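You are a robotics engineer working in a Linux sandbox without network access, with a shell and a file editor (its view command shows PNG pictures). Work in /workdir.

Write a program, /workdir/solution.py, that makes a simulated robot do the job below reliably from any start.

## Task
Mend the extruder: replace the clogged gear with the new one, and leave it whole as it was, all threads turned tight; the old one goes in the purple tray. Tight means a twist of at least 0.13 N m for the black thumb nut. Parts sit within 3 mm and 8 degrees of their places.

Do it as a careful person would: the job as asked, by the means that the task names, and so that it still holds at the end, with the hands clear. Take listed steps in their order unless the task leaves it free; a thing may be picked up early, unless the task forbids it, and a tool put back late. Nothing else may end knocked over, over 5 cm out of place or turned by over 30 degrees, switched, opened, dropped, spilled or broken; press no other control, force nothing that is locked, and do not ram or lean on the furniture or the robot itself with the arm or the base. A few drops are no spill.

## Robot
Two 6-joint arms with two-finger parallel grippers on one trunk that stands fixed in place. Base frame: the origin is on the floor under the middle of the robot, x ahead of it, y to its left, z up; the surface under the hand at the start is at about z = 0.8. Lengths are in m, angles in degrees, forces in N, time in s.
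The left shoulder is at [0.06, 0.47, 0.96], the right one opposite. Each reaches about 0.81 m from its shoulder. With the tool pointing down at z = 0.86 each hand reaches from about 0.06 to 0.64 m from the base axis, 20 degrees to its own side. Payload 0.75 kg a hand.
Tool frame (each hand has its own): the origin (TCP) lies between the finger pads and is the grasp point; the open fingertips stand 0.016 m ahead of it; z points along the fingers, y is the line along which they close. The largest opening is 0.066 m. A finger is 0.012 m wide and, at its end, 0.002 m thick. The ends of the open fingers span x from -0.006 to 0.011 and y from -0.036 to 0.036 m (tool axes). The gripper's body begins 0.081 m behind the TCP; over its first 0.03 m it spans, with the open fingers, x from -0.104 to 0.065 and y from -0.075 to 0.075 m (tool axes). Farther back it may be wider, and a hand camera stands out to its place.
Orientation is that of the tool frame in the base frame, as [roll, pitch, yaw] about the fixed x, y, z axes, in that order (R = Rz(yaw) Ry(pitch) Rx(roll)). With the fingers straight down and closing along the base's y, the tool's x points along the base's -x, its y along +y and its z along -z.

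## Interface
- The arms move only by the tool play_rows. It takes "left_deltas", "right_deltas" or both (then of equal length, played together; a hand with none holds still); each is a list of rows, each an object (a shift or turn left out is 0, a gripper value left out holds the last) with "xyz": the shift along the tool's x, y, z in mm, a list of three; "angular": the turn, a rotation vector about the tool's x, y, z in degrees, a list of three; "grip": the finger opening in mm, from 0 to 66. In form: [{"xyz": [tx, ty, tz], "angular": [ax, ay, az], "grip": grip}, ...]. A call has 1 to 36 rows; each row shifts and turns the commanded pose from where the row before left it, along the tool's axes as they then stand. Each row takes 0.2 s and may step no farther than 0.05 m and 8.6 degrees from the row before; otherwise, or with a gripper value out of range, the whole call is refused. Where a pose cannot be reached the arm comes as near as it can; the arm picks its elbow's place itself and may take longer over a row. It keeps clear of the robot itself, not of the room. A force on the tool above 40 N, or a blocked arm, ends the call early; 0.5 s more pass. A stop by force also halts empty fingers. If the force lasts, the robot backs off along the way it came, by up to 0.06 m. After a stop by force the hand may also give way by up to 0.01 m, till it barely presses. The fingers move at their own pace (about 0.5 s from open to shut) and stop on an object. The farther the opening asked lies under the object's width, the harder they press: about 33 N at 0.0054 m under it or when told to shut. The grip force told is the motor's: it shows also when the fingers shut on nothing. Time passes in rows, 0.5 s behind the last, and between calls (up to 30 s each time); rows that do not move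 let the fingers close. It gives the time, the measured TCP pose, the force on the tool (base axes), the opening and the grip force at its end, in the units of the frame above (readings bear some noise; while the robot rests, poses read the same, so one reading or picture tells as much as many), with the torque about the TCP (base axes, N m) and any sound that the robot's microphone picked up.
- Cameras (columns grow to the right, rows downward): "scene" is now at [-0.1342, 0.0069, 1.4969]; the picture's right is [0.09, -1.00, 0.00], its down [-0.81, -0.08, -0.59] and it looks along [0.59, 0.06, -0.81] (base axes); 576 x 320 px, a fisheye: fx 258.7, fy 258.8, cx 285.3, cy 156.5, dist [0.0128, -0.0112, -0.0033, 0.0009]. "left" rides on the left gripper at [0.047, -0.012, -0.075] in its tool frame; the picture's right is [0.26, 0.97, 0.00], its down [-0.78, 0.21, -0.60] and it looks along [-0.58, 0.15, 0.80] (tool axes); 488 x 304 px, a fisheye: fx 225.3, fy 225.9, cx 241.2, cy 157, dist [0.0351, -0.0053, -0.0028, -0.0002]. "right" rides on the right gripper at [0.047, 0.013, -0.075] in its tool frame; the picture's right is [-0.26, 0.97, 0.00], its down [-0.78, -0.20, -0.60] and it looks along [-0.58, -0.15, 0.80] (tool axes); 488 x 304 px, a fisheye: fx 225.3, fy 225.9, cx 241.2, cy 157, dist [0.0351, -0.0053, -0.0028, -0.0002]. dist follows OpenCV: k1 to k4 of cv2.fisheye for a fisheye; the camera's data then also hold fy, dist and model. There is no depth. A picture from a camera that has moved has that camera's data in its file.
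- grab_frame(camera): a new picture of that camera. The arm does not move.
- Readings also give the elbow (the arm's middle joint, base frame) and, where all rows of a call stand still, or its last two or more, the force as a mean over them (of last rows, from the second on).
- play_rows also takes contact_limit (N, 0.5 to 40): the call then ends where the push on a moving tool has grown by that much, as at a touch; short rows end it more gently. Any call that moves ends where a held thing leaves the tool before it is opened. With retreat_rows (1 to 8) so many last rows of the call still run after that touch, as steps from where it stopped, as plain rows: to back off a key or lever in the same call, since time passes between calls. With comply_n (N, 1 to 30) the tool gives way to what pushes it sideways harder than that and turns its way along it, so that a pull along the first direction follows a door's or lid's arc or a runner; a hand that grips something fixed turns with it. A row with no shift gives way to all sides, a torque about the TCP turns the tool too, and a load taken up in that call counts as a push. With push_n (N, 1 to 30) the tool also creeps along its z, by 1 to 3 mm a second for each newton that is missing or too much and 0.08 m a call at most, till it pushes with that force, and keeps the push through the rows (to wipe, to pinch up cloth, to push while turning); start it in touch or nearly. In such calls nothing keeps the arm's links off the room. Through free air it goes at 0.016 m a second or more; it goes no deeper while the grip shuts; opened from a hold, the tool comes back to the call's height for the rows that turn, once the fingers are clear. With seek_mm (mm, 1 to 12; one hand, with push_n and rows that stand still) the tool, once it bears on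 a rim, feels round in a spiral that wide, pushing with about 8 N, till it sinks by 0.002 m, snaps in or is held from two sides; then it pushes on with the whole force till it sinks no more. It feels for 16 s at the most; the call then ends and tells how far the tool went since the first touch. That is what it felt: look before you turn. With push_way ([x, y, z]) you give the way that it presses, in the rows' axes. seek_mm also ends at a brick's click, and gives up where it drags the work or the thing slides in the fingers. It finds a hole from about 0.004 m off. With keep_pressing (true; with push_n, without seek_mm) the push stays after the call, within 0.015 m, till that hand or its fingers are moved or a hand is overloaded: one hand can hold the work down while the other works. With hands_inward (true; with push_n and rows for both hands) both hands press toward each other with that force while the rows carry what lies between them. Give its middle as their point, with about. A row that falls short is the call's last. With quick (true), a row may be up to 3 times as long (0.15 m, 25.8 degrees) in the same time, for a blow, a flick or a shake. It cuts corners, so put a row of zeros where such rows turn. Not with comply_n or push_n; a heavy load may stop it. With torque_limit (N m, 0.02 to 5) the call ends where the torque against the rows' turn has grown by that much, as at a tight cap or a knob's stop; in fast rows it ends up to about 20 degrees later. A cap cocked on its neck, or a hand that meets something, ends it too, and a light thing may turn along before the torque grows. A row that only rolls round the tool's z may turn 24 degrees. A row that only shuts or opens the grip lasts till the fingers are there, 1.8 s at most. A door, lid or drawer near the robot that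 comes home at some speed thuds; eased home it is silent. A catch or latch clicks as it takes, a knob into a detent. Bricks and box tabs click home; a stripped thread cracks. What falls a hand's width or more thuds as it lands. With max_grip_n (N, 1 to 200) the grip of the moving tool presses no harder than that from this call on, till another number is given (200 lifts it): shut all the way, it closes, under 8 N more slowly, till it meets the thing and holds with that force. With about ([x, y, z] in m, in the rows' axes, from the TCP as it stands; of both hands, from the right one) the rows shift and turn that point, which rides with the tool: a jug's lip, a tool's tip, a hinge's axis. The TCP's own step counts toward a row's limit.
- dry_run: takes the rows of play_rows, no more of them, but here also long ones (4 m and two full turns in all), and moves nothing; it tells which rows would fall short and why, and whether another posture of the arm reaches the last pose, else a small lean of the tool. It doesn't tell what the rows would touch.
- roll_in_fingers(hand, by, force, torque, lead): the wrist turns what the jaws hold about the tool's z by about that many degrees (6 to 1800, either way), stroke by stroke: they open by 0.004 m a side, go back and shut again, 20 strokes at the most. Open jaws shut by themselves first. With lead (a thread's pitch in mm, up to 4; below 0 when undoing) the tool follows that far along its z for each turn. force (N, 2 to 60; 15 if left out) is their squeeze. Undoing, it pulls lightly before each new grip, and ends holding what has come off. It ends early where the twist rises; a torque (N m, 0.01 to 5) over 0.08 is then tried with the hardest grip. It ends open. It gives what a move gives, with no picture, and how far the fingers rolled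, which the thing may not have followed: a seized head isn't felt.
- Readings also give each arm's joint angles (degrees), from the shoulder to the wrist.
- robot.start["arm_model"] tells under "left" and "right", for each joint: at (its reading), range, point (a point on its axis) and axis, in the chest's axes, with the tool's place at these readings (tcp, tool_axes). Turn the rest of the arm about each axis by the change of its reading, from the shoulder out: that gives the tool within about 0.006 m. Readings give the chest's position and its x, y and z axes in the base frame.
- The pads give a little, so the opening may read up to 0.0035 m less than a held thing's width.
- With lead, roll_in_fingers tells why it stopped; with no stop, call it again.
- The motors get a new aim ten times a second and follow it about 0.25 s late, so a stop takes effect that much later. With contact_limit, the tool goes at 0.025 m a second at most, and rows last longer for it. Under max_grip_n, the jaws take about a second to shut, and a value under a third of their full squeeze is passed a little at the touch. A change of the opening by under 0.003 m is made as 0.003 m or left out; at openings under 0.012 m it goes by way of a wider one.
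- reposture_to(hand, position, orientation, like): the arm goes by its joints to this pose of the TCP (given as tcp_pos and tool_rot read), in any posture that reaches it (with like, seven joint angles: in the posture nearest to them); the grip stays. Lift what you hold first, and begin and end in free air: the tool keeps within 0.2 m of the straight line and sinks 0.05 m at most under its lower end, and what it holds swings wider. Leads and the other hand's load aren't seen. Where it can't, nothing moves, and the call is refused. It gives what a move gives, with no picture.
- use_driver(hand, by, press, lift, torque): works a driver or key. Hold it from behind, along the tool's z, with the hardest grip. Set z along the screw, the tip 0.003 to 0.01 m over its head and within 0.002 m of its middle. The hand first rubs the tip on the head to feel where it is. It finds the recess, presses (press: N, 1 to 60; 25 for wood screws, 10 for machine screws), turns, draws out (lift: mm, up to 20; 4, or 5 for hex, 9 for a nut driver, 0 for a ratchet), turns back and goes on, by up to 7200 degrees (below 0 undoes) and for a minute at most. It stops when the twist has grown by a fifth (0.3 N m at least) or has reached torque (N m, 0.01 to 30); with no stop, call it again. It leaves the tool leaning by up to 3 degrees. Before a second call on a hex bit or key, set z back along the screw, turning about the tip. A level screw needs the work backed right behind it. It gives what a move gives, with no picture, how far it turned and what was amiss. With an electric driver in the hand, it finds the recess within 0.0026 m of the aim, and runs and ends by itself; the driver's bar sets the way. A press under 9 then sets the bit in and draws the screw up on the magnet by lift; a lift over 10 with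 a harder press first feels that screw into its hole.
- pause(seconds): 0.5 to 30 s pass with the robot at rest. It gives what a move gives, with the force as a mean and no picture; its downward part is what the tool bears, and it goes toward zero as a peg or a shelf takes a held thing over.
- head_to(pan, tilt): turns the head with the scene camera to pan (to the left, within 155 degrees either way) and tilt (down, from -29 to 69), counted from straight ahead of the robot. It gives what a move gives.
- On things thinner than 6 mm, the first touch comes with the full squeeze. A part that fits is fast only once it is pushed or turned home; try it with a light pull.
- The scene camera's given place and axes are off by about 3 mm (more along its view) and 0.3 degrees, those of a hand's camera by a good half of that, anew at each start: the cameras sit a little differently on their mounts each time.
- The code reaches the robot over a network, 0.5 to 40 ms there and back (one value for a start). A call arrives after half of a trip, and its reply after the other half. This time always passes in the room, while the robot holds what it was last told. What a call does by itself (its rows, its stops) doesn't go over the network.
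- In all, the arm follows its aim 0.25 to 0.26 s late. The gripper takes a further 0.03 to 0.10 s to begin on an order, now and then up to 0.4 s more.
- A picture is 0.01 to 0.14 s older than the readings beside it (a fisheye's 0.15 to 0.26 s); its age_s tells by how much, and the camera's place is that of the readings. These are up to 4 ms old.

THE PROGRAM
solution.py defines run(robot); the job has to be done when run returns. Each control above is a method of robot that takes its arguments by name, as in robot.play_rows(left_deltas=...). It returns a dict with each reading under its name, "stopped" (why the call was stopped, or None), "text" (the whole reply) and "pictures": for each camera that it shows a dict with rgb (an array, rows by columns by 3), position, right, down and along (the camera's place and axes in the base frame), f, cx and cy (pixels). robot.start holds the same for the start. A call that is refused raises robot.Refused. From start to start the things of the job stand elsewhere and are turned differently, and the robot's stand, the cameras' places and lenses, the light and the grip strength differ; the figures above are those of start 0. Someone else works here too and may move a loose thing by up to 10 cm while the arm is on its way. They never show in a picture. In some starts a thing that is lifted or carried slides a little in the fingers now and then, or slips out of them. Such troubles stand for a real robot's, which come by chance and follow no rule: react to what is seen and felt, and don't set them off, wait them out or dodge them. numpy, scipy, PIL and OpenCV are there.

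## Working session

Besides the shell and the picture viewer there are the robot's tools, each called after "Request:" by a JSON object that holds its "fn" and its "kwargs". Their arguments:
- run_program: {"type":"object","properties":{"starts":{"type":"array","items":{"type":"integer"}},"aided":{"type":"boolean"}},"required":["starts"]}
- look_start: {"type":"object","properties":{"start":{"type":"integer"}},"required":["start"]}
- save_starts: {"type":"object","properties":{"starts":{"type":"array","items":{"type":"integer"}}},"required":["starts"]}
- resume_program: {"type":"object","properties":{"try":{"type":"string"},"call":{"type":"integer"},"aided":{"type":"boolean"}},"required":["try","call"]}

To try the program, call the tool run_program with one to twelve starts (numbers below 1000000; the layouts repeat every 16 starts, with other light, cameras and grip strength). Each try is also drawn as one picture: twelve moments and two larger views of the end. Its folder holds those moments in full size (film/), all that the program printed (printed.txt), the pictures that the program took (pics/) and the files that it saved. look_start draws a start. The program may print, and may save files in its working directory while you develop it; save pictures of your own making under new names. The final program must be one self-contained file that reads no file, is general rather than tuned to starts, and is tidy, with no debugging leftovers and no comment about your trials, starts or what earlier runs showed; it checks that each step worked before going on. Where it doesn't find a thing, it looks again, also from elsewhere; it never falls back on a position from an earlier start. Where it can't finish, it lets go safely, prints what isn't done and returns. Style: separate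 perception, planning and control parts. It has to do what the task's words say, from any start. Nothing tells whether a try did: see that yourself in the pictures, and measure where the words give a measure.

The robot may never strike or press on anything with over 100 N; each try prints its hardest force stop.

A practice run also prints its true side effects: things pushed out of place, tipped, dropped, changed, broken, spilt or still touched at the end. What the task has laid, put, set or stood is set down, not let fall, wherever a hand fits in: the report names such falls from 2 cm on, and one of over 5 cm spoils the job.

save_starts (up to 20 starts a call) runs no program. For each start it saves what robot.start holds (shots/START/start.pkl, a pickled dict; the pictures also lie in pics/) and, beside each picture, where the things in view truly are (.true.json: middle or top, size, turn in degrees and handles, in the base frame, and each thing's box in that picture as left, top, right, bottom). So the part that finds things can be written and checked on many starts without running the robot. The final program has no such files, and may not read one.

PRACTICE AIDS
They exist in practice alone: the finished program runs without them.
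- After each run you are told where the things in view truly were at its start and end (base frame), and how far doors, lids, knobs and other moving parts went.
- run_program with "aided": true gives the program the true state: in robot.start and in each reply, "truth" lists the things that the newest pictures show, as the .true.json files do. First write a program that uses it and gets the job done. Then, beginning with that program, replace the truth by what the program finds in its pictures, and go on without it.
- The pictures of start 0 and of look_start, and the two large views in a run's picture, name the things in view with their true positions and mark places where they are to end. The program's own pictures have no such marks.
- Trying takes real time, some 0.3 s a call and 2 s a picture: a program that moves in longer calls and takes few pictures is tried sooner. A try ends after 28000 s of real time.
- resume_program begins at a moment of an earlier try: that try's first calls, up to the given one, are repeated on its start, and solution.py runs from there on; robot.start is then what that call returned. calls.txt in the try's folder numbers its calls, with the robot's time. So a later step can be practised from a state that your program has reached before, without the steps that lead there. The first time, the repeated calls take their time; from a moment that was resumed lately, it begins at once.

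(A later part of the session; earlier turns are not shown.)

```bash
cd /workdir && cat src/i_hand.py
```

```text
# ---------------------------------------------------------------- control: what a hand can do

STROKE, SHORT_STROKE = 300., 55.
AIMED_TWIST, LEAST_TWIST = .24, .19           # N m, beyond the wrist's own friction
NUDGES = [(0, 0), (0, 0)] + [1.2 * heading(angle) for angle in (0, 180, 90, 270)]


class Hand:
    """One arm at work on the bench, guided by its camera."""

    def __init__(self, arm, bench):
        self.arm, self.bench, self.shoulder = arm, bench, arm.shoulder
        self.part = None                      # what it carries
        self.gripped = self.grasp = None      # that part's pose in the tool's frame, as taken and as last seen
        self.way_in = []                      # the joint angles on the way to the lever

    # moving

    def rise(self):
        arm = self.arm
        tool = self.carrying([arm.pose])[0] if self.part else raised(self.shoulder, arm.pose)
        if tool[2, 3] > arm.pose[2, 3] + 4:
            arm.move(tool, step=15, still=0)

    def carrying(self, tools):
        load = apply(self.grasp, self.part.corners)
        return low_way(self.shoulder, self.bench, tools, np.vstack([hand_points(self.arm.opening), load]))

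    def travel(self, pose, still=3):
        """Goes to a pose: straight if it is near, else over all things, and with a load no higher than need be."""
        arm, way = self.arm, []
        roll = arm.angles_for(pose)[5] - arm.angles[5]
        if norm((pose - arm.pose)[:2, 3]) > 35 or abs(roll) > 40:
            self.rise()
            if abs(roll) > 40:
                arm.roll(roll, still=0)
            way = [raised(self.shoulder, pose)]
            if self.part:
                way = self.carrying([arm.pose] + [arm.chain.forward(angles)[0] for angles in arm.path_through([pose], 20)])
        arm.move(*way, pose, step=25, still=still)

    def park(self):
        self.rise()
        side = np.sign(self.shoulder[1])
        self.travel(shift(310, 400 * side, 1080) @ hand(-16 * side), still=0)

    # looking

    def look(self):
        """A new picture; how the carried part sits in the fingers is measured in it."""
        picture, tool = self.arm.picture(), self.arm.pose
        if self.part:
            pose, share = track(picture, self.part.solids, tool @ self.gripped, (.6, .6, 2, .5, .5, 1),
                                self.bench.bodies(), radius=15)
            if share > LEAST_SHARE:
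                self.grasp = inverse(tool) @ pose
                slide = (pose - tool @ self.gripped)[2, 3]
                if abs(slide) > 2.5:
                    self.gripped = inverse(tool) @ shift(z=slide) @ tool @ self.gripped
            picture.riders.append((self.part.solids, tool @ self.grasp))
        return picture

    def calibrate(self, told, doubt):
        """Looks at the extruder from several postures and learns how far the joints' readings are off.

        Another camera has told where the extruder is, with this doubt; it may have been moved since.
        """
        extruder, pictures = self.bench.extruder, []
        for pose in views_of(self.shoulder, extruder.pose):
            self.travel(pose)
            pictures.append(self.arm.picture())
        outlines, seen = self.bench.outlines_of_extruder(pictures)
        if len(outlines) < len(pictures) - 2:
            raise Missing(extruder)
        if norm((seen - told)[:2, 3]) > 35:
            told, doubt = seen, 50
        told = standing(told[:2, 3], yaw_of(seen))
        extruder.pose = self.arm.calibrate_joints(outlines, told, (doubt, doubt, 20))

    def examine(self, part, spot):
        """Looks closely from three sides for a part near a spot; says whether it is there."""
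        bench, pictures = self.bench, []
        if norm(spot - self.shoulder[:2]) > MOST_REACH or not bench.ground.on_table(spot):
            return False
        self.arm.open(66)
        for tool in close_views(self.shoulder, bench, spot):
            self.travel(tool)
            pictures.append(self.look())
            if norm(spot - bench.extruder.pose[:2, 3]) < 100:
                bench.sees(pictures[-1], bench.extruder, ROUGH_DOUBT)
        return bench.examine(pictures, part, spot)

    def find(self, thing):
        """Looks for a thing round its last place, from several sides, and then all over the table."""
        bench, last = self.bench, self.bench.place_of(thing)
        if isinstance(thing, Part) and last is not None and self.examine(thing, last[:2, 3]):
            return
        middle = (bench.extruder.pose if last is None else last)[:2, 3]
        sweep = sorted(grid((260, 440), (-300, -150, 0, 150, 300, 450)).reshape(-1, 2), key=lambda spot: norm(spot - middle))
        for spot, roll in [(middle, roll) for roll in (0, 110, -110)] + [(spot, 0) for spot in sweep]:
            if norm(spot - self.shoulder[:2]) > MOST_REACH + 100:
                continue
            self.travel(overview(self.shoulder, spot, roll))
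            picture = self.look()
            places = bench.places_for(picture, thing, spot)
            if isinstance(thing, Part):
                if any(self.examine(thing, place[:2, 3]) for place in places):
                    return
            elif bench.sees_at(picture, thing, [last, *places]):
                return
        raise Trouble('the %s is nowhere to be found' % thing.name)

    # taking and setting down

    def close_in(self, part, grasp, backs, opening):
        """Brings the open fingers round a part, loose or on its pin, with a look at each distance. Gives the last picture."""
        arm, bench = self.arm, self.bench
        seen = part if part.level is None else bench.extruder

        def goal():
            return bench.place_of(part) @ inverse(grasp)

        arm.open(opening)
        for back in backs:
            self.travel(leaned(self.shoulder, goal() @ shift(z=-back)))
            bench.see(self.look(), seen, ROUGH_DOUBT)
        for _ in range(4):
            arm.land(goal())
            picture = self.look()
            bench.see(picture, seen)
            miss = abs((inverse(goal()) @ arm.pose)[:3, 3])
            if (miss < (1.1, 2, 1.5)).all():
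                break
        if miss.max() > 6:
            raise Missing(seen)
        return picture

    def pinch(self, part):
        if not self.arm.shuts_on(part.breadth(inverse(self.arm.pose) @ self.bench.place_of(part))):
            raise Missing(self.bench.extruder if part is self.bench.post else part)

    def grip(self, part):
        """Shuts the fingers on a part and counts it as carried."""
        grasp = inverse(self.arm.pose) @ self.bench.place_of(part)
        grasp[1, 3] = 0
        self.pinch(part)
        self.part, self.gripped, self.grasp = part, grasp, grasp
        part.pose, part.level = None, None
        if part.is_askew():
            part.rest = part.rest.lifted(-apply(part.rest.pose, part.corners)[:, 2].min())

    def let_go(self, opening):
        self.arm.press(0, still=0)
        self.arm.open(opening)
        self.part = None

    def pick_up(self, part, wish=0.):
        grasp, opening = best_grasp(self.shoulder, self.bench, part, wish)
        picture = self.close_in(part, grasp, (100, 35), opening)
        if part in self.bench.nuts and part.rest in part.rests[::2]:
            self.bench.tell_ends(picture, part)
        self.grip(part)
        self.rise()

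    def lean(self):
        """How far the hand leans when the carried part has its rest."""
        return angle_between((self.part.rest.pose @ inverse(self.grasp))[:3, 2], (0, 0, -1))

    def place_over_pin(self):
        """Where the carried part is, counted from the foot of its pin."""
        return (inverse(self.bench.extruder.pose @ shift(*self.part.pin)) @ self.arm.pose @ self.grasp)[:3, 3]

    def draw_off(self, level):
        """Draws the gripped part up from this level on its pin. Says whether it came off; if not, it is let go."""
        arm, part, low = self.arm, self.part, self.arm.pose
        arm.move(shift(z=part.entry - level + 13) @ low, step=4, still=3)
        if self.bench.sees(self.look(), self.bench.extruder, (6, 6, 5, 1.5, 1.5, 5)):
            if self.place_over_pin()[2] > part.entry + 5:
                return True
        arm.move(low, step=4)
        self.let_go(part.opening)
        part.level = level
        return False

    def take_off(self, part):
        """Takes the cover or a gear off the extruder."""
        self.close_in(part, part.grasp(side_on_pin(self.shoulder, self.bench, part)), (55,), part.opening)
        level = part.level
        self.grip(part)
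        if not self.draw_off(level):
            raise Trouble('the %s does not come off' % part.name)

    def set_down(self, tool, doubt):
        """Sets the carried part down where the tool has this pose, and draws back."""
        arm, part = self.arm, self.part
        self.travel(leaned(self.shoulder, shift(z=doubt + 15) @ tool), still=0)
        arm.touch_down(tool, doubt)
        place = part.rested(arm.pose @ self.grasp)
        self.let_go(max(part.opening, arm.opening + 10))
        part.pose = place
        arm.move(arm.pose @ shift(z=-35), step=10, still=3)

    def put_at(self, spot, yaw=None):
        """Sets the carried part on the table, turned to this yaw or else with the wrist rolled as it is."""
        part = self.part
        if yaw is None:
            turned = bearing(spot - self.shoulder[:2]) - outward(self.shoulder, self.arm.pose)
            yaw = yaw_of(part.foot(self.arm.pose @ self.grasp)) + turned
        self.set_down(standing(spot, yaw) @ part.rest.pose @ inverse(self.grasp), 4)
        if part.is_askew() or not self.bench.sees(self.look(), part, ROUGH_DOUBT):
            self.find(part)

    def put_aside(self, near):
        self.put_at(free_spot(self.shoulder, self.bench, near, self.part.radius))

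    def stand_up(self, part):
        """Takes the carried part to a roomy place and tips it upright there, a quarter turn at a time."""
        lies = bool(part.rest.sides)
        place = turning_place(self.shoulder, self.bench, part.rest.pose @ inverse(self.grasp) if lies else None)
        spot, yaw = place[:2, 3], yaw_of(place)
        self.put_at(spot, yaw if lies else None)
        if not lies:
            part.pose = standing(part.foot()[:2, 3], yaw) @ part.rest.pose
        for _ in range(2):
            if part.rest in part.rests[1:] and abs(wrap(yaw_of(part.foot()) - yaw)) < 20:
                grasp = part.grasp(0, TIPPING_LEAN)
                self.close_in(part, grasp, (40,), part.breadth(grasp) + SLACK)
                self.grip(part)
                self.arm.move(shift(z=22) @ self.arm.pose, step=10, still=0)
                part.rest = part.rests[part.rests.index(part.rest) - 1]
                self.put_at(spot, yaw)
        self.find(part)

    def put_in_tray(self):
        bench, part = self.bench, self.part
        corners = apply(self.grasp, part.corners)

        def over_floor(height):
            spot = spot_in_tray(self.shoulder, bench.tray.pose)
            tool = shift(*spot) @ hand(bearing(spot - self.shoulder))
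            for _ in range(3):
                points = apply(tool, corners)
                tool = leaned(self.shoulder, shift(*spot + (0, 0, height) - (*points.mean(0)[:2], points[:, 2].min())) @ tool)
            return tool

        self.travel(over_floor(36))
        bench.see(self.look(), bench.tray, ROUGH_DOUBT)
        self.set_down(shift(z=-10) @ over_floor(10), 6)
        if not bench.sees(self.look(), part, ROUGH_DOUBT):
            self.find(part)
        if not bench.is_in_tray(part):
            raise Trouble('the %s is not in the tray' % part.name)

    # fitting

    def offer(self, part, side):
        """Brings the carried part just over its pin. Gives the tool's pose for a level, and the part's place."""
        arm, bench, extruder = self.arm, self.bench, self.bench.extruder
        yaw = 0 if part.period else side - yaw_of(inverse(self.grasp) @ hand(0))

        def at(level):
            return extruder.pose @ shift(*part.pin, level) @ spin(yaw) @ inverse(self.grasp)

        def place(doubt=CLOSE_DOUBT):
            bench.see(self.look(), extruder, doubt)
            return self.place_over_pin()

        self.travel(at(STUD_TOP + 17))
        place(ROUGH_DOUBT)
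        for _ in range(4):
            arm.land(at(part.entry + 4))
            if norm(place()[:2]) < 1.1:
                break
        return at, place

    def put_on(self, part):
        """Puts the carried cover or gear on its pin and pushes it home."""
        arm, bench = self.arm, self.bench
        at, place = self.offer(part, side_on_pin(self.shoulder, bench, part))
        for nudge in NUDGES:
            arm.land(shift(*nudge) @ at(part.entry - 5.5), rise=14.5, free=False)
            if place()[2] < part.entry - 3:
                break
            arm.move(shift(z=9) @ arm.pose, still=0)
        else:
            raise Trouble('the %s does not go on' % part.name)
        for beyond in (3, 6):
            arm.move(at(part.seat - beyond), step=4, still=3)
            if place()[2] < part.seat + 2.5:
                self.let_go(part.opening)
                part.level = part.seat
                arm.move(arm.pose @ shift(z=-30), step=10, still=3)
                picture = self.look()
                bench.see(picture, bench.extruder)
                if not bench.is_seated(picture, part):
                    part.pose, part.level = bench.place_of(part), None
                    raise Missing(part)
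                return
        raise Trouble('the %s does not go home' % part.name)

    # the nuts

    def side_for(self, roll):
        """The tool's yaw against the extruder when the wrist has this roll."""
        pose = self.bench.extruder.pose
        return outward(self.shoulder, pose) + roll - yaw_of(pose)

    def start_nut(self, nut):
        """Sets the carried nut on its stud and gives it a first turn."""
        arm = self.arm
        at, _ = self.offer(nut, self.side_for(STROKE / 2))
        arm.land(at(nut.entry - 2), rise=11, free=False)
        arm.press(7)
        arm.roll(-SHORT_STROKE, still=3)
        if self.finds_extruder(nut, self.bench.extruder.rested(), -SHORT_STROKE, 8):
            if norm(self.place_over_pin()[:2]) < 2.5 and abs(self.place_over_pin()[2] - nut.entry) < 4.5:
                self.let_go(nut.opening)
                nut.level = nut.entry - PITCH * SHORT_STROKE / 360
                return
        if self.draw_off(nut.entry):
            raise Trouble('the %s missed its stud' % nut.name)

    def come_to_nut(self, nut, grasp):
        """Brings the open hand over a nut on its stud, or rolls it there if it is round the nut already."""
        arm, bench = self.arm, self.bench
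        goal = bench.place_of(nut) @ inverse(grasp)
        arm.open(nut.opening)
        if norm((goal - arm.pose)[:3, 3]) < 6:
            arm.roll(arm.angles_for(goal)[5] - arm.angles[5], still=3)
        else:
            self.travel(leaned(self.shoulder, goal @ shift(z=-32)))
        bench.see(self.look(), bench.extruder, ROUGH_DOUBT)

    def finds_extruder(self, nut, expected, least, most):
        """Looks where the extruder has got to, which may have turned about the nut by an angle in this range."""
        turns = np.linspace(least, most, int((most - least) / 8) + 2)
        self.bench.extruder.pose = expected
        return self.bench.sees(self.look(), self.bench.extruder, guesses=[about(expected, nut.pin, angle) for angle in turns])

    def follow_extruder(self, nut, expected, least, most):
        if not self.finds_extruder(nut, expected, least, most):
            raise Missing(self.bench.extruder)

    def stroke(self, nut, angle, force):
        """Turns a nut once, and the open hand back. Gives how far the extruder turned along with the nut."""
        arm, extruder = self.arm, self.bench.extruder
        before = extruder.rested()
        arm.land(self.bench.place_of(nut) @ inverse(nut.grasp(self.side_for(-np.sign(angle) * STROKE / 2))), rise=6, still=0)
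        self.pinch(nut)
        strayed = before[:2, 3] - extruder.station
        arm.press(force, aside=-unit(strayed) * min(.3 * norm(strayed), 4))
        arm.roll(angle, still=0)
        self.let_go(nut.opening)
        arm.roll(-angle, still=3)
        level, nut.level = nut.level, np.clip(nut.level + PITCH * angle / 360, nut.seat, nut.entry)
        self.follow_extruder(nut, before, min(angle, -8), max(angle, 8))
        along = angle / 2 + wrap(yaw_of(extruder.pose) - yaw_of(before) - angle / 2)
        nut.level = np.clip(level + PITCH * (angle - along) / 360, nut.seat, nut.entry)
        return along

    def unscrew(self, nut):
        """Unscrews a nut and ends holding it."""
        self.come_to_nut(nut, nut.grasp(self.side_for(-STROKE / 2)))
        for force in (14, 20, 26):
            if nut.level > nut.seat + .2 or self.stroke(nut, SHORT_STROKE, force) < SHORT_STROKE / 3:
                break
        else:
            raise Trouble('the %s does not come loose' % nut.name)
        for _ in range(20):
            if nut.level < nut.entry:
                self.stroke(nut, STROKE, 7)
                continue
            self.close_in(nut, nut.grasp(self.side_for(-STROKE / 2)), (), nut.opening)
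            self.pinch(nut)
            self.arm.press(4)
            self.arm.roll(STROKE / 2)
            self.arm.press(0, still=3)
            self.follow_extruder(nut, self.bench.extruder.rested(), -8, STROKE / 2)
            self.grip(nut)
            if self.draw_off(nut.entry):
                return
            self.come_to_nut(nut, nut.grasp(self.side_for(-STROKE / 2)))
        raise Trouble('the %s does not come off' % nut.name)

    def screw_down(self, nut):
        """Turns a nut that is on its stud until it has had its turns and takes the extruder along."""
        self.come_to_nut(nut, nut.grasp(self.side_for(STROKE / 2)))
        for _ in range(24):
            left = (nut.level - nut.seat) / PITCH * 360
            angle = np.clip(left - 80, SHORT_STROKE, STROKE)
            if -self.stroke(nut, -angle, 9) > (14 if left < 140 else .5 * angle):
                nut.level = nut.seat
                return
        raise Trouble('the %s does not screw down' % nut.name)

    def drag(self, part, way=np.zeros(2), angle=0.):
        """Slides the extruder on the table by a part of it, or turns it about a nut that is screwed down."""
        arm, bench, extruder = self.arm, self.bench, self.bench.extruder
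        if norm(way) < 10 and abs(angle) < 7:
            return
        side = side_on_pin(self.shoulder, bench, part) if part.sides else self.side_for(-np.clip(angle, -240, 240) / 2)
        place = bench.place_of(part)
        spot = place[:2, 3] + way
        lean = least_lean(self.shoulder, part, [place, shift(*way + 6 * unit(way)) @ place], side)
        if lean is None:
            raise Trouble('the extruder is out of reach')
        self.close_in(part, part.grasp(side, lean), (32,), part.opening)
        self.pinch(part)
        arm.press(0)
        for _ in range(5):
            before, resting = arm.pose, extruder.rested()
            roll = np.clip(.9 * angle, -MOST_ROLL - arm.angles[5], MOST_ROLL - arm.angles[5]) * bool(angle)
            moved = shift(*way + min(norm(way) / 2, 3) * unit(way)) @ about(resting, part.pin, roll)
            arm.move(moved @ inverse(resting) @ before, step=6, still=3)
            self.follow_extruder(part, extruder.rested(arm.pose @ inverse(before) @ resting), min(-roll, 0) - 40, max(-roll, 0) + 40)
            way = spot - bench.place_of(part)[:2, 3]
            if abs(angle) >= 7:
                angle -= roll / 2 + wrap(yaw_of(extruder.pose) - yaw_of(resting) - roll / 2)
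            if norm(way) < 7 and (abs(angle) < 7 or abs(arm.angles[5]) > MOST_ROLL - 10):
                break
        self.let_go(part.opening)
        if norm(way) > 15:
            raise Trouble('the extruder does not follow the hand')
        self.drag(part, angle=angle * (abs(angle) > 12))

    def hold_lever(self):
        """Comes in from the side and grips the extruder's lever."""
        arm, extruder = self.arm, self.bench.extruder
        above, beside = poses_before_lever(self.shoulder, extruder.pose)
        arm.open(34)
        self.travel(above, still=0)
        self.way_in = arm.unbend(beside)
        trim = np.zeros(3)
        for index in range(len(LEVER_WAY)):
            goal = lever_poses(extruder.rested())[index]
            path = arm.path_through([shift(*trim) @ goal], 7)
            arm.follow(path, still=3)
            self.way_in += path
            trim = np.clip(trim + .7 * (goal - arm.pose)[:3, 3], -6, 6)
            pose, share = track(arm.picture(), extruder.shape(flank=True), extruder.rested(), (4, 4, 4, 1, 1, 2))
            if share < LEAST_SHARE:
                raise Trouble('the lever is not in view')
            extruder.pose = pose
        if not arm.shuts_on(6):
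            raise Trouble('the fingers missed the lever')
        arm.press(0)

    def leave_lever(self):
        self.let_go(34)
        self.arm.follow(self.way_in[::-1], still=0)
        self.way_in = []

    def tighten(self, nut):
        """Turns a nut tight while the extruder is held, with the camera's side of the hand towards the holder."""
        arm = self.arm
        roll = np.clip(roll_for(self.shoulder, self.bench.extruder.pose @ hand(90)) + 40, 80 - MOST_ROLL, MOST_ROLL - 5)
        grasp = shift(.8) @ nut.grasp(self.side_for(roll))
        for _ in range(6):
            self.close_in(nut, grasp, (28,), nut.opening)
            friction, twists, best = np.median([arm.wring() for _ in range(3)]), [0.], 0.
            self.pinch(nut)
            arm.press(5)
            while best < AIMED_TWIST and len(twists) <= 12:
                twists.append(arm.wring() - friction)
                best = max(best, np.mean(twists[-2:]))
            self.let_go(nut.opening)
            if best > LEAST_TWIST:
                print('The %s took %.2f N m.' % (nut.name, best))
                return
        raise Trouble('the %s does not get tight' % nut.name)
```

```bash
cd /workdir && cat src/g_plan.py src/h_arm.py
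```

```text
# ---------------------------------------------------------------- planning

WRIST, SPAN = 200., 585.                      # from the wrist to the TCP, and at most from the shoulder to the wrist
EASY_REACH = 520.                             # so far from the shoulder the work is done
CRUISE = TABLE + 130                          # with the TCP so high, hand and load clear everything
MOST_REACH = 720.                             # so far from the shoulder a leaning hand gets
MOST_ROLL, MOST_LEAN, TIPPING_LEAN = 160., 45, 48
SLACK = 22.                                   # how much wider than a loose part the fingers open
LEVER_WAY = ((100, 75, 72), (72, 66, 74), (56, 58, 74), (39, 53.5, 74), (39, 53.5, 74))      # back, height, lean
VIEWS = ((0, 0, 0, 90), (0, 0, 140, 0), (65, 28, 20, 0), (0, 32, 0, 0), (-65, 28, -20, 0), (0, 0, -140, 0), (0, 0, 0, 0))


def outward(shoulder, pose):
    return bearing(pose[:3, 3] - shoulder)


def distance(shoulder, pose):
    return norm(pose[:2, 3] - shoulder[:2])


def roll_for(shoulder, tool):
    return wrap(yaw_of(tool @ hand(0)) - outward(shoulder, tool))


def in_reach(shoulder, tool):
    return norm(apply(tool, (0, 0, -WRIST)) - shoulder) <= SPAN


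def leaned(shoulder, tool, ahead=0.):
    """The tool's pose, leaned outward about a point so far ahead of it, as far as it takes to reach it."""
    axis, pivot = np.r_[heading(outward(shoulder, tool) - 90), 0], shift(*apply(tool, (0, 0, ahead)))
    for lean in range(0, 70, 2):
        pose = pivot @ frame(turn(lean * axis)) @ inverse(pivot) @ tool
        if in_reach(shoulder, pose):
            break
    return pose


def raised(shoulder, tool):
    """The tool's pose, drawn back a little along its axis and lifted to the cruising height."""
    back = tool @ shift(z=-np.clip(CRUISE - tool[2, 3], 0, 40))
    return leaned(shoulder, shift(z=max(CRUISE - back[2, 3], 0)) @ back)


def low_way(shoulder, bench, tools, points):
    """The tool's poses, each just so high that these points, which ride with it, clear the things."""
    heights = [tool[2, 3] + (bench.floor(apply(tool, points)) - apply(tool, points)[:, 2]).max() for tool in tools]
    return [leaned(shoulder, shift(z=height - tool[2, 3]) @ tool)
            for tool, height in zip(tools, ndimage.maximum_filter1d(heights, 3))]


def overview(shoulder, spot, roll=0., height=190.):
    """A pose from which the hand's camera has the table round a spot in view."""
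    tool = standing(spot) @ hand(bearing(spot[:2] - shoulder[:2]) + roll) @ shift(45, 0, -height)
    return leaned(shoulder, tool, height)


def close_views(shoulder, bench, spot):
    """Three poses from which the hand's camera has a spot closely in view, each from another side."""
    tools = [standing(spot) @ hand(bearing(spot - shoulder[:2]) + roll) @ shift(10, 0, -60) for roll in (-115, 0, 115)]
    return [low_way(shoulder, bench, [leaned(shoulder, tool, 60)], hand_points(66) + (0, 0, 15))[0] for tool in tools]


def views_of(shoulder, extruder):
    """Poses with the extruder in view that differ in every joint: leaned to several sides, rolled and set back."""
    middle, out = shift(*extruder[:2, 3], TABLE + 55), outward(shoulder, extruder)
    return [leaned(shoulder, middle @ hand(out + side, lean) @ spin(-roll) @ shift(back, 0, -85), 85)
            for side, lean, roll, back in VIEWS]


def hand_points(opening):
    """Points on the fingers, the gripper's body, its cameras, the wrist and the line of sight, in the tool's frame."""
    fingers = [np.linspace(tip, root, 14) for finger in finger_solids(opening, -65)
               for tip, root in zip(*(np.r_[end, (end[:2] + end[2:]) / 2] for end in np.split(finger.corners, 2)))]
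    body = [(x, y, -81) for x in (-22, 22) for y in np.linspace(-75, 75, 9)]
    cameras = [(x, y, z) for x, z in ((45, -81), (65, -81), (65, -110), (-60, -90), (-104, -96), (-114, -117))
               for y in (-24, 0, 24)]
    wrist = grid((-35, 35), (-35, 35)).reshape(-1, 2)
    return np.vstack([*fingers, body, cameras, np.c_[wrist, np.full(4, -WRIST)], np.linspace((47, 0, -75), (8, 0, 0), 6)])


def least_lean(shoulder, part, places, side):
    """The least lean with which the part can be held at all the places; None if it is out of reach."""
    for lean in range(0, MOST_LEAN + 1, 3):
        if all(in_reach(shoulder, place @ inverse(part.grasp(side, lean))) for place in places):
            return lean
    return None


def side_on_pin(shoulder, bench, part):
    """The yaw against the extruder at which the fingers have room to take a part off its pin or put it on."""
    rolls = [abs(roll_for(shoulder, bench.extruder.pose @ hand(side))) for side in part.sides]
    return min(zip(part.sides, rolls), key=lambda option: (option[1] > MOST_ROLL - 10, part.sides.index(option[0])))[0]


def swept_points(tool, opening, breadth):
    """Points that the hand passes as it comes to this pose and shuts."""
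    points = hand_points(opening)
    return np.vstack([apply(tool @ shift(z=-back), points) for back in (0, 10, 25, 50, 80)]
                     + [apply(tool, hand_points(between)) for between in np.linspace(breadth, opening, 3)[:2]])


def best_grasp(shoulder, bench, part, wish=0.):
    """The grasp and opening that leave the hand the most room to take a loose part, with about the wished roll."""
    out, options = outward(shoulder, part.pose) - yaw_of(part.foot()), []
    for rank, side in enumerate(part.rest.sides or out + np.arange(-150, 151, 15)):
        roll, lean = wrap(side - out), least_lean(shoulder, part, [part.pose], side)
        if lean is None or abs(roll) > MOST_ROLL:
            continue
        grasp = part.grasp(side, lean)
        cost = lean + .02 * abs(roll - wish) + 2 * rank * bool(part.rest.sides)
        if part.period and part.is_upright():
            cost += 100 * (abs(roll_for(shoulder, bench.extruder.pose @ hand(side))) > MOST_ROLL - 8)
        for slack, risk in ((SLACK, 0), (10, 13)):
            opening = min(part.breadth(grasp) + slack, 66)
            gaps = bench.gap(swept_points(part.pose @ inverse(grasp), opening, part.breadth(grasp)), but=[part])
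            options.append((cost + risk - 2 * min(gaps.min(), 22) + (gaps < 1.5).sum(), grasp, opening))
    if not options:
        raise Trouble('the %s is out of reach' % part.name)
    return min(options, key=lambda option: option[0])[1:]


def is_crowded(shoulder, bench, part):
    """Whether a part lies so close beside the extruder that the fingers have no room."""
    grasp, opening = best_grasp(shoulder, bench, part)
    swept = swept_points(part.pose @ inverse(grasp), opening, part.breadth(grasp))
    return apply(part.pose, part.corners)[:, 2].min() < TABLE + 20 and bench.extruder.gap(swept).min() < 7


def free_spot(shoulder, bench, near, radius):
    """A spot for a part of this radius that is near the given one, well clear of all else and within easy reach."""
    spots = grid(np.arange(150, 600, 10.), np.arange(-450, 451, 10.)).reshape(-1, 2)
    points = np.c_[spots, np.full(len(spots), TABLE + 5)]
    room = np.minimum(bench.gap(points), bench.ground.to_edge(points) + 10) - radius
    cost = norm(spots - near[:2]) + 3 * np.maximum(65 - room, 0) + 1000 * (room < 30)
    cost += 20 * np.maximum(105 + radius - norm(spots - bench.extruder.pose[:2, 3]), 0)
    cost += 20 * np.maximum(170 - bench.ground.to_bulk(points), 0)
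    cost += sum(1000 * (norm(spots - spot) < 100) for spot in bench.ground.shunned)
    reach = norm(spots - shoulder[:2])
    cost += 20 * np.maximum(reach - EASY_REACH, 0) + 4 * np.maximum(EASY_REACH - 200 - reach, 0)
    return spots[cost.argmin()]


def turning_place(shoulder, bench, tool):
    """A level frame on the table that leaves the hand room to lean both ways along its x axis.

    The wrist must be able to roll to the given pose of the tool in that frame, if there is one.
    """
    points = np.vstack([apply(hand(0, lean) @ shift(z=-back), hand_points(50))
                        for lean in (TIPPING_LEAN, TIPPING_LEAN - 90) for back in (18, 55)])
    feet = [standing(shoulder[:2] + reach * heading(angle), angle + side)
            for side in (-90, 90, -115, 115, -68, 68, -135, 135) for reach in (400, 370, 430, 340, 460) for angle in range(-70, 1, 7)]

    def room(foot):
        spot = apply(foot, (0, 0, 5))
        return min(bench.gap(apply(foot, points)).min(), bench.gap(spot) - 30, bench.ground.to_edge(spot) - 50, 45)

    return max((foot for foot in feet if tool is None or abs(roll_for(shoulder, foot @ tool)) < MOST_ROLL), key=room)


def spot_in_tray(shoulder, tray):
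    """The spot on the tray's floor that is nearest to the arm and still leaves the fingers room."""
    towards = apply(inverse(tray), shoulder)[:2]
    share = np.clip((distance(shoulder, tray) - EASY_REACH) / 60, 0, 1)
    return apply(tray, (*(share * np.clip(25 * unit(towards), (-22, -8), (22, 8))), TRAY_FLOOR))


def slide_room(bench, poses):
    """The least gap that the extruder keeps in these poses."""
    outline = [(x, y, 5) for x in (-21, 0, 21) for y in (-21, 0, 21)] + [(LEVER_X, -45, 45), (4, 29, 45)]
    points = np.vstack([apply(pose, outline) for pose in poses])
    return min(bench.gap(points, but=[bench.extruder]).min(), bench.ground.to_edge(points).min() - 10)


def slid(pose, way, count=8):
    return [shift(*(share * way)) @ pose for share in np.linspace(0, 1, count + 1)[1:]]


def handle(shoulder, bench):
    """The topmost part of the extruder, by which it is slid."""
    nuts = sorted(bench.nuts, key=lambda nut: distance(shoulder, bench.place_of(nut)))
    return next(part for part in (*nuts, bench.cover, bench.post) if part.level == part.seat)


def working_place(shoulder, bench, shunned=()):
    """The shortest free way along which the extruder slides into easy reach, and well away from some parts."""
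    pose, options = bench.extruder.pose, []
    for way in grid(*[np.arange(-200, 201, 10.)] * 2).reshape(-1, 2):
        goal = shift(*way) @ pose
        if EASY_REACH - 150 < distance(shoulder, goal) < EASY_REACH - 10:
            cost = norm(way) - 2 * min(slide_room(bench, [goal]), 45) - 10 * min(slide_room(bench, slid(pose, way)), 15)
            for part in shunned:
                apart = pose[:2, 3] - apply(part.pose, part.middle)[:2]
                cost += 5 * max(100 + part.radius - norm(apart + way), 0) + 5 * max(-unit(apart) @ way, 0)
            options.append((cost, way))
    if not options:
        raise Trouble('the extruder is out of reach')
    return min(options, key=lambda option: option[0])[1]


def poses_before_lever(shoulder, extruder):
    """Two poses in the arm's own plane from which the way to the lever begins."""
    yaw = outward(shoulder, extruder)
    return [shift(*(extruder[:2, 3] - back * heading(yaw)), TABLE + z) @ hand(yaw, lean)
            for back, z, lean in ((200, 170, 30), (125, 105, 72))]


def lever_poses(extruder):
    """The way of the hand that holds the extruder by its lever."""
    return [extruder @ shift(LEVER_X, -back, z) @ hand(90, lean) for back, z, lean in LEVER_WAY]


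def clockwise(angle):
    """The turn to the same yaw that does not undo a nut, unless it is a slight one."""
    return (angle - 12) % 360 - 348


def holding_place(worker, helper, bench, nut):
    """How to slide the extruder by this nut, and to which yaw to turn it then, so that the helper can hold its lever."""
    pose, pivot = bench.extruder.pose, bench.place_of(nut)[:2, 3]
    corridor = np.vstack([apply(tool @ shift(z=-back), hand_points(34))
                          for tool in lever_poses(np.eye(4))[::3] for back in (0, 30)])
    options = []
    for way in grid(*[np.arange(-195, 196, 15.)] * 2).reshape(-1, 2):
        spot = pivot + way
        if not (330 < norm(spot - worker[:2]) < EASY_REACH + 5 and 520 < norm(spot - helper[:2]) < 735):
            continue
        moved = shift(*way) @ pose
        for aside in (0, -12, 12):
            angle = clockwise(bearing(spot - helper[:2]) - 90 + aside - yaw_of(pose))
            goal = about(moved, nut.pin, angle)
            if distance(worker, goal) > EASY_REACH + 5:
                continue
            swept = slid(pose, way) + [about(moved, nut.pin, share * angle) for share in np.linspace(0, 1, 24)]
            room = bench.gap(apply(goal, corridor), but=[bench.extruder]).min()
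            cost = norm(way) + 4 * abs(aside) - 12 * min(slide_room(bench, swept), 22) - 12 * min(room, 25)
            options.append((cost, way, yaw_of(goal)))
    if not options:
        raise Trouble('there is no place where both arms reach the extruder')
    return min(options, key=lambda option: option[0])[1:]


# ---------------------------------------------------------------- control: the arms

LEAST_ELBOW = 20.
OFFSET_DOUBT = np.array([1, 1.2, 1.5, 3, 2.5, 6])                                   # how far a joint's reading may be off
GAINS = np.array([55, 265, 227, 15, 37, 10.4])                                      # N m for each radian of lag
LAG = np.array([[-.28, -1.1, -.35, -.2, -.4, -.35], [.28, .2, .55, .2, 0, .35]])    # going down, going up


class Chain:
    """The kinematics of one arm; its last joint counts against the tool's z."""

    def __init__(self, start, side):
        model = start['arm_model'][side]
        self.joints = [i for i, axis in enumerate(model['axis']) if np.any(axis)]
        chest = frame(nearest_rotation(start['chest axes']).T, 1000 * np.array(start['chest position']))
        self.sense = np.r_[np.ones(5), -np.sign(np.dot(model['axis'][-1], model['tool_axes'][2]))]
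        self.home = self.sense * np.array(model['at'], float)[self.joints]
        self.limits = np.sort(self.sense * np.array(model['range'], float)[self.joints].T, 0)
        self.axes = self.sense[:, None] * unit(np.array(model['axis'], float)[self.joints]) @ chest[:3, :3].T
        self.points = apply(chest, 1000 * np.array(model['point'])[self.joints])
        self.tool = chest @ frame(nearest_rotation(model['tool_axes']).T, 1000 * np.array(model['tcp']))
        self.shoulder = self.points[1]

    def forward(self, angles):
        """The tool's pose and how it changes with each joint."""
        pose, axes, points = np.eye(4), [], []
        for axis, point, angle in zip(self.axes, self.points, angles - self.home):
            axes.append(pose[:3, :3] @ axis)
            points.append(apply(pose, point))
            rotation = turn(axis * angle)
            pose = pose @ frame(rotation, point - rotation @ point)
        pose = pose @ self.tool
        return pose, np.hstack([np.radians(np.cross(axes, pose[:3, 3] - points)), axes]).T

    def solve(self, pose, angles):
        """The joint angles for a pose, next to the given ones; None where there are none."""
        for _ in range(60):
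            now, slopes = self.forward(angles)
            miss = difference(pose, now)
            if abs(miss).max() < 1e-3:
                return angles
            step = np.linalg.solve(slopes.T @ slopes + 1e-4 * np.eye(6), slopes.T @ miss)
            angles = angles + step / max(1, abs(step).max() / 20)
        return None

    def solve_rolled(self, pose, angles, roll):
        """The same for the pose's place and z axis, with the last joint at the given angle."""
        now = self.forward(angles)[0]
        found = self.solve(frame(swing(now[:3, 2], pose[:3, 2]) @ now[:3, :3], pose[:3, 3]), angles)
        return None if found is None else np.r_[found[:5], roll]

    def allows(self, angles):
        return angles[2] > LEAST_ELBOW and bool(((angles > self.limits[0] + 2) & (angles < self.limits[1] - 2)).all())


class Arm:
    """One arm, steered by its joints so that the lag which friction leaves in each can be made up for."""

    def __init__(self, robot, side):
        self.robot, self.side = robot, side
        self.chain = Chain(robot.start, side)
        self.shoulder = self.chain.shoulder
        self.offsets = np.zeros(6)            # from the joints' readings to their true angles
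        self.trim = np.zeros(3)               # what is added to a goal to end on it
        self.load = 0.                        # the width of what the fingers hold
        self.take(robot.start)
        self.aim = self.pose                  # the commanded pose, as the readings count
        self.mount = inverse(self.pose) @ camera_pose(robot.start['pictures'][side])

    @property
    def angles(self):
        return self.readings + self.offsets

    @property
    def pose(self):
        return self.chain.forward(self.angles)[0]

    def take(self, reading):
        """Keeps a reading, with the joint angles made finer by the tool's pose."""
        side = self.side
        told = frame(Rotation.from_euler('xyz', reading[side + '_tool_rot'], degrees=True).as_matrix(),
                     1000 * np.array(reading[side + '_tcp_pos']))
        angles = self.chain.sense * np.array(reading[side + '_joint angles'], float)[self.chain.joints]
        pose, slopes = self.chain.forward(angles)
        self.readings = angles + np.linalg.solve(slopes.T @ slopes + np.eye(6), slopes.T @ difference(told, pose))
        self.opening = 1000 * reading[side + '_width']
        self.twist = reading[side + '_ft_torque'][2]

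    def has_lost_load(self):
        return self.opening < self.load - 5

    def play(self, rows):
        for first in range(0, len(rows), 36):
            reply = self.robot.play_rows(**{self.side + '_deltas': rows[first:first + 36]})
            self.take(reply)
            if reply['stopped'] or 'commanded pose is now the measured' in reply['text']:
                self.aim = self.chain.forward(self.readings)[0]
                if not self.has_lost_load():
                    raise Blocked(self.side, reply['stopped'], self.pose[:2, 3])
            if self.has_lost_load():
                raise Trouble('the %s hand lost what it held' % self.side)

    def steer(self, path, still=2):
        """Aims the joints at one set of angles after the other."""
        rows = []
        for angles in path:
            goal = self.chain.forward(angles - self.offsets)[0]
            step = difference(inverse(self.aim) @ goal, np.eye(4))
            count = int(max(norm(step[:3]) / 48, norm(step[3:]) / 8.4)) + 1
            for i in range(count):
                rows.append({'xyz': (turn(-step[3:] * i / count) @ step[:3] / count).tolist(),
                             'angular': (step[3:] / count).tolist()})
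            self.aim = goal
        self.play(rows + [{}] * still)

    def follow(self, path, still=2):
        """Takes the joints along a path, each led by its lag; if the arm is stopped, it goes a little way back."""
        last, lag, led = self.angles, LAG.mean(0), []
        passed = np.array([last, *path])
        for angles in path:
            lag = np.where(angles > last + .03, LAG[1], np.where(angles < last - .03, LAG[0], lag))
            last = np.where(abs(angles - last) > .03, angles, last)
            led.append(angles + lag)
        try:
            self.steer(led, still)
        except Blocked:
            self.steer(passed[norm(passed - self.angles).argmin()::-1][:3] + LAG.mean(0))
            raise

    def angles_for(self, pose):
        angles = self.chain.solve_rolled(pose, self.angles, 0.)
        if angles is not None:
            angles[5] = wrap(-yaw_of(inverse(self.chain.forward(angles)[0]) @ pose))
        if angles is None or not self.chain.allows(angles - self.offsets):
            raise Trouble('a place is out of the %s arm\'s reach' % self.side)
        return angles

    def path_through(self, poses, step):
        """Joint angles along straight lines through the poses, with the last joint turning evenly."""
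        begin, angles, path = self.pose, self.angles, []
        for pose in poses:
            roll = self.angles_for(pose)[5]
            way, lean = pose[:3, 3] - begin[:3, 3], turn_vector(swing(begin[:3, 2], pose[:3, 2]))
            count = int(max(norm(way) / step, norm(lean) / 6, abs(roll - angles[5]) / 6)) + 1
            for share, last in zip(np.arange(1, count + 1) / count, np.linspace(angles[5], roll, count + 1)[1:]):
                between = frame(turn(lean * share) @ begin[:3, :3], begin[:3, 3] + way * share)
                angles = self.chain.solve_rolled(between, angles, last)
                if angles is None:
                    raise Trouble('a way is out of the %s arm\'s reach' % self.side)
                path.append(angles)
            begin = pose
        return path

    def move(self, *poses, step=25., still=2):
        self.follow(self.path_through(poses, step), still)

    def unbend(self, pose):
        """Goes by the joints to a pose in the arm's plane that bends the wrist the other way. Gives the path."""
        ends = [self.angles, self.chain.solve(pose, np.r_[self.angles[:3], 0, -30, 0])]
        if ends[1] is None or not self.chain.allows(ends[1]):
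            raise Trouble('the lever is out of the %s arm\'s reach' % self.side)
        path = np.linspace(*ends, 18)
        path[:, 3] = self.offsets[3]
        self.follow(path, still=0)
        return list(path)

    def land(self, pose, rise=9., free=True, still=3):
        """Comes down on a pose, each joint always from the same side, and learns what it still misses by."""
        goal = shift(*self.trim) @ pose
        aside = 2.5 * heading(outward(self.shoulder, pose) + 90)
        self.move(shift(*aside, rise) @ goal, still=0)
        self.move(shift(z=.65 * rise) @ goal, goal, step=3.5, still=still)
        miss = np.clip(pose[:3, 3] - self.pose[:3, 3], -4, 4) * [1, 1, free]
        self.trim = np.clip(self.trim + .6 * miss, -6, 6)

    def touch_down(self, pose, doubt):
        """Lowers the tool through a pose until something holds it up."""
        self.move(shift(z=doubt) @ pose, step=8)
        lag = self.pose[2, 3] - pose[2, 3] - doubt
        for z in np.arange(doubt - 3, -doubt - 10, -3):
            self.move(shift(z=z) @ pose, still=1)
            if self.pose[2, 3] - pose[2, 3] - z > lag + 2.5:
                return
        raise Trouble('nothing was there to set the part on')

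    def roll(self, angle, still=2, step=23.9):
        """Turns the last joint alone; with the tool down, positive is anticlockwise from above."""
        count = int(abs(angle) / step) + 1
        self.aim = self.aim @ spin(-angle)
        self.play([{'angular': [0, 0, -angle / count]}] * count + [{}] * still)

    def wring(self):
        """Turns a little clockwise, slowly, and gives the twist before it eases off."""
        self.roll(-5, still=0, step=1.1)
        return self.twist

    def press(self, force, aside=(0, 0), still=1):
        """Bears down with about this force from where the arm stands, aiming so far aside."""
        slopes = self.chain.forward(self.angles)[1]
        load = slopes[2] * -force * 180 / np.pi / 1000
        beside = np.linalg.solve(slopes, [*self.trim + (*aside, 0), 0, 0, 0])
        self.steer([self.angles + LAG.mean(0) + np.degrees(load / GAINS) + beside], still)

    def open(self, opening):
        self.load = 0.
        if abs(opening - self.opening) > 3:
            self.play([{'grip': opening}])

    def shuts_on(self, width):
        """Shuts the fingers; says whether they hold something of this width."""
        self.play([{'grip': 0}])
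        self.load = width if abs(self.opening - width) < 3.5 else 0.
        return self.load > 0

    def picture(self):
        """A new picture, with the joint angles at which it was taken."""
        data = self.robot.grab_frame(camera=self.side)['pictures'][self.side]
        picture = Picture(data, self.pose @ self.mount, [(finger_solids(self.opening), self.pose)])
        picture.readings = self.readings
        return picture

    def calibrate_camera(self):
        """Finds how the camera sits on its mount, from where the fingers show."""
        picture = self.picture()
        picture.riders = []
        pose, share = fit([picture], finger_solids(self.opening, -30), self.pose, (2.5, 2.5, 2.5, .01, .01, .01),
                          radii=(10, 6, 4, 2, 2))
        if share > .4:
            self.mount = shift(*-(inverse(self.pose) @ pose)[:3, 3]) @ self.mount

    def calibrate_joints(self, outlines, pose, doubt):
        """Finds the joints' offsets from outlines of one thing, which stands at about this pose. Gives its pose."""
        def placed(values):
            return shift(*values[6:8]) @ pose @ spin(values[8])

        def misses(values):
            cameras = [self.chain.forward(outline.picture.readings + values[:6])[0] @ self.mount for outline in outlines]
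            return [outline.misses(outline.picture.pose @ inverse(camera) @ placed(values))[outline.clear > .5]
                    for outline, camera in zip(outlines, cameras)]

        def terms(values):
            return np.concatenate([*(miss * 8 / np.sqrt(len(miss)) for miss in misses(values)),
                                   values / np.r_[OFFSET_DOUBT, doubt]])

        values = least_squares(terms, np.r_[self.offsets, 0, 0, 0], loss='soft_l1').x
        if max(np.median(abs(miss)) for miss in misses(values)) > 2.5:
            raise Trouble('the views of the extruder do not agree')
        self.offsets = values[:6]
        return placed(values)
```

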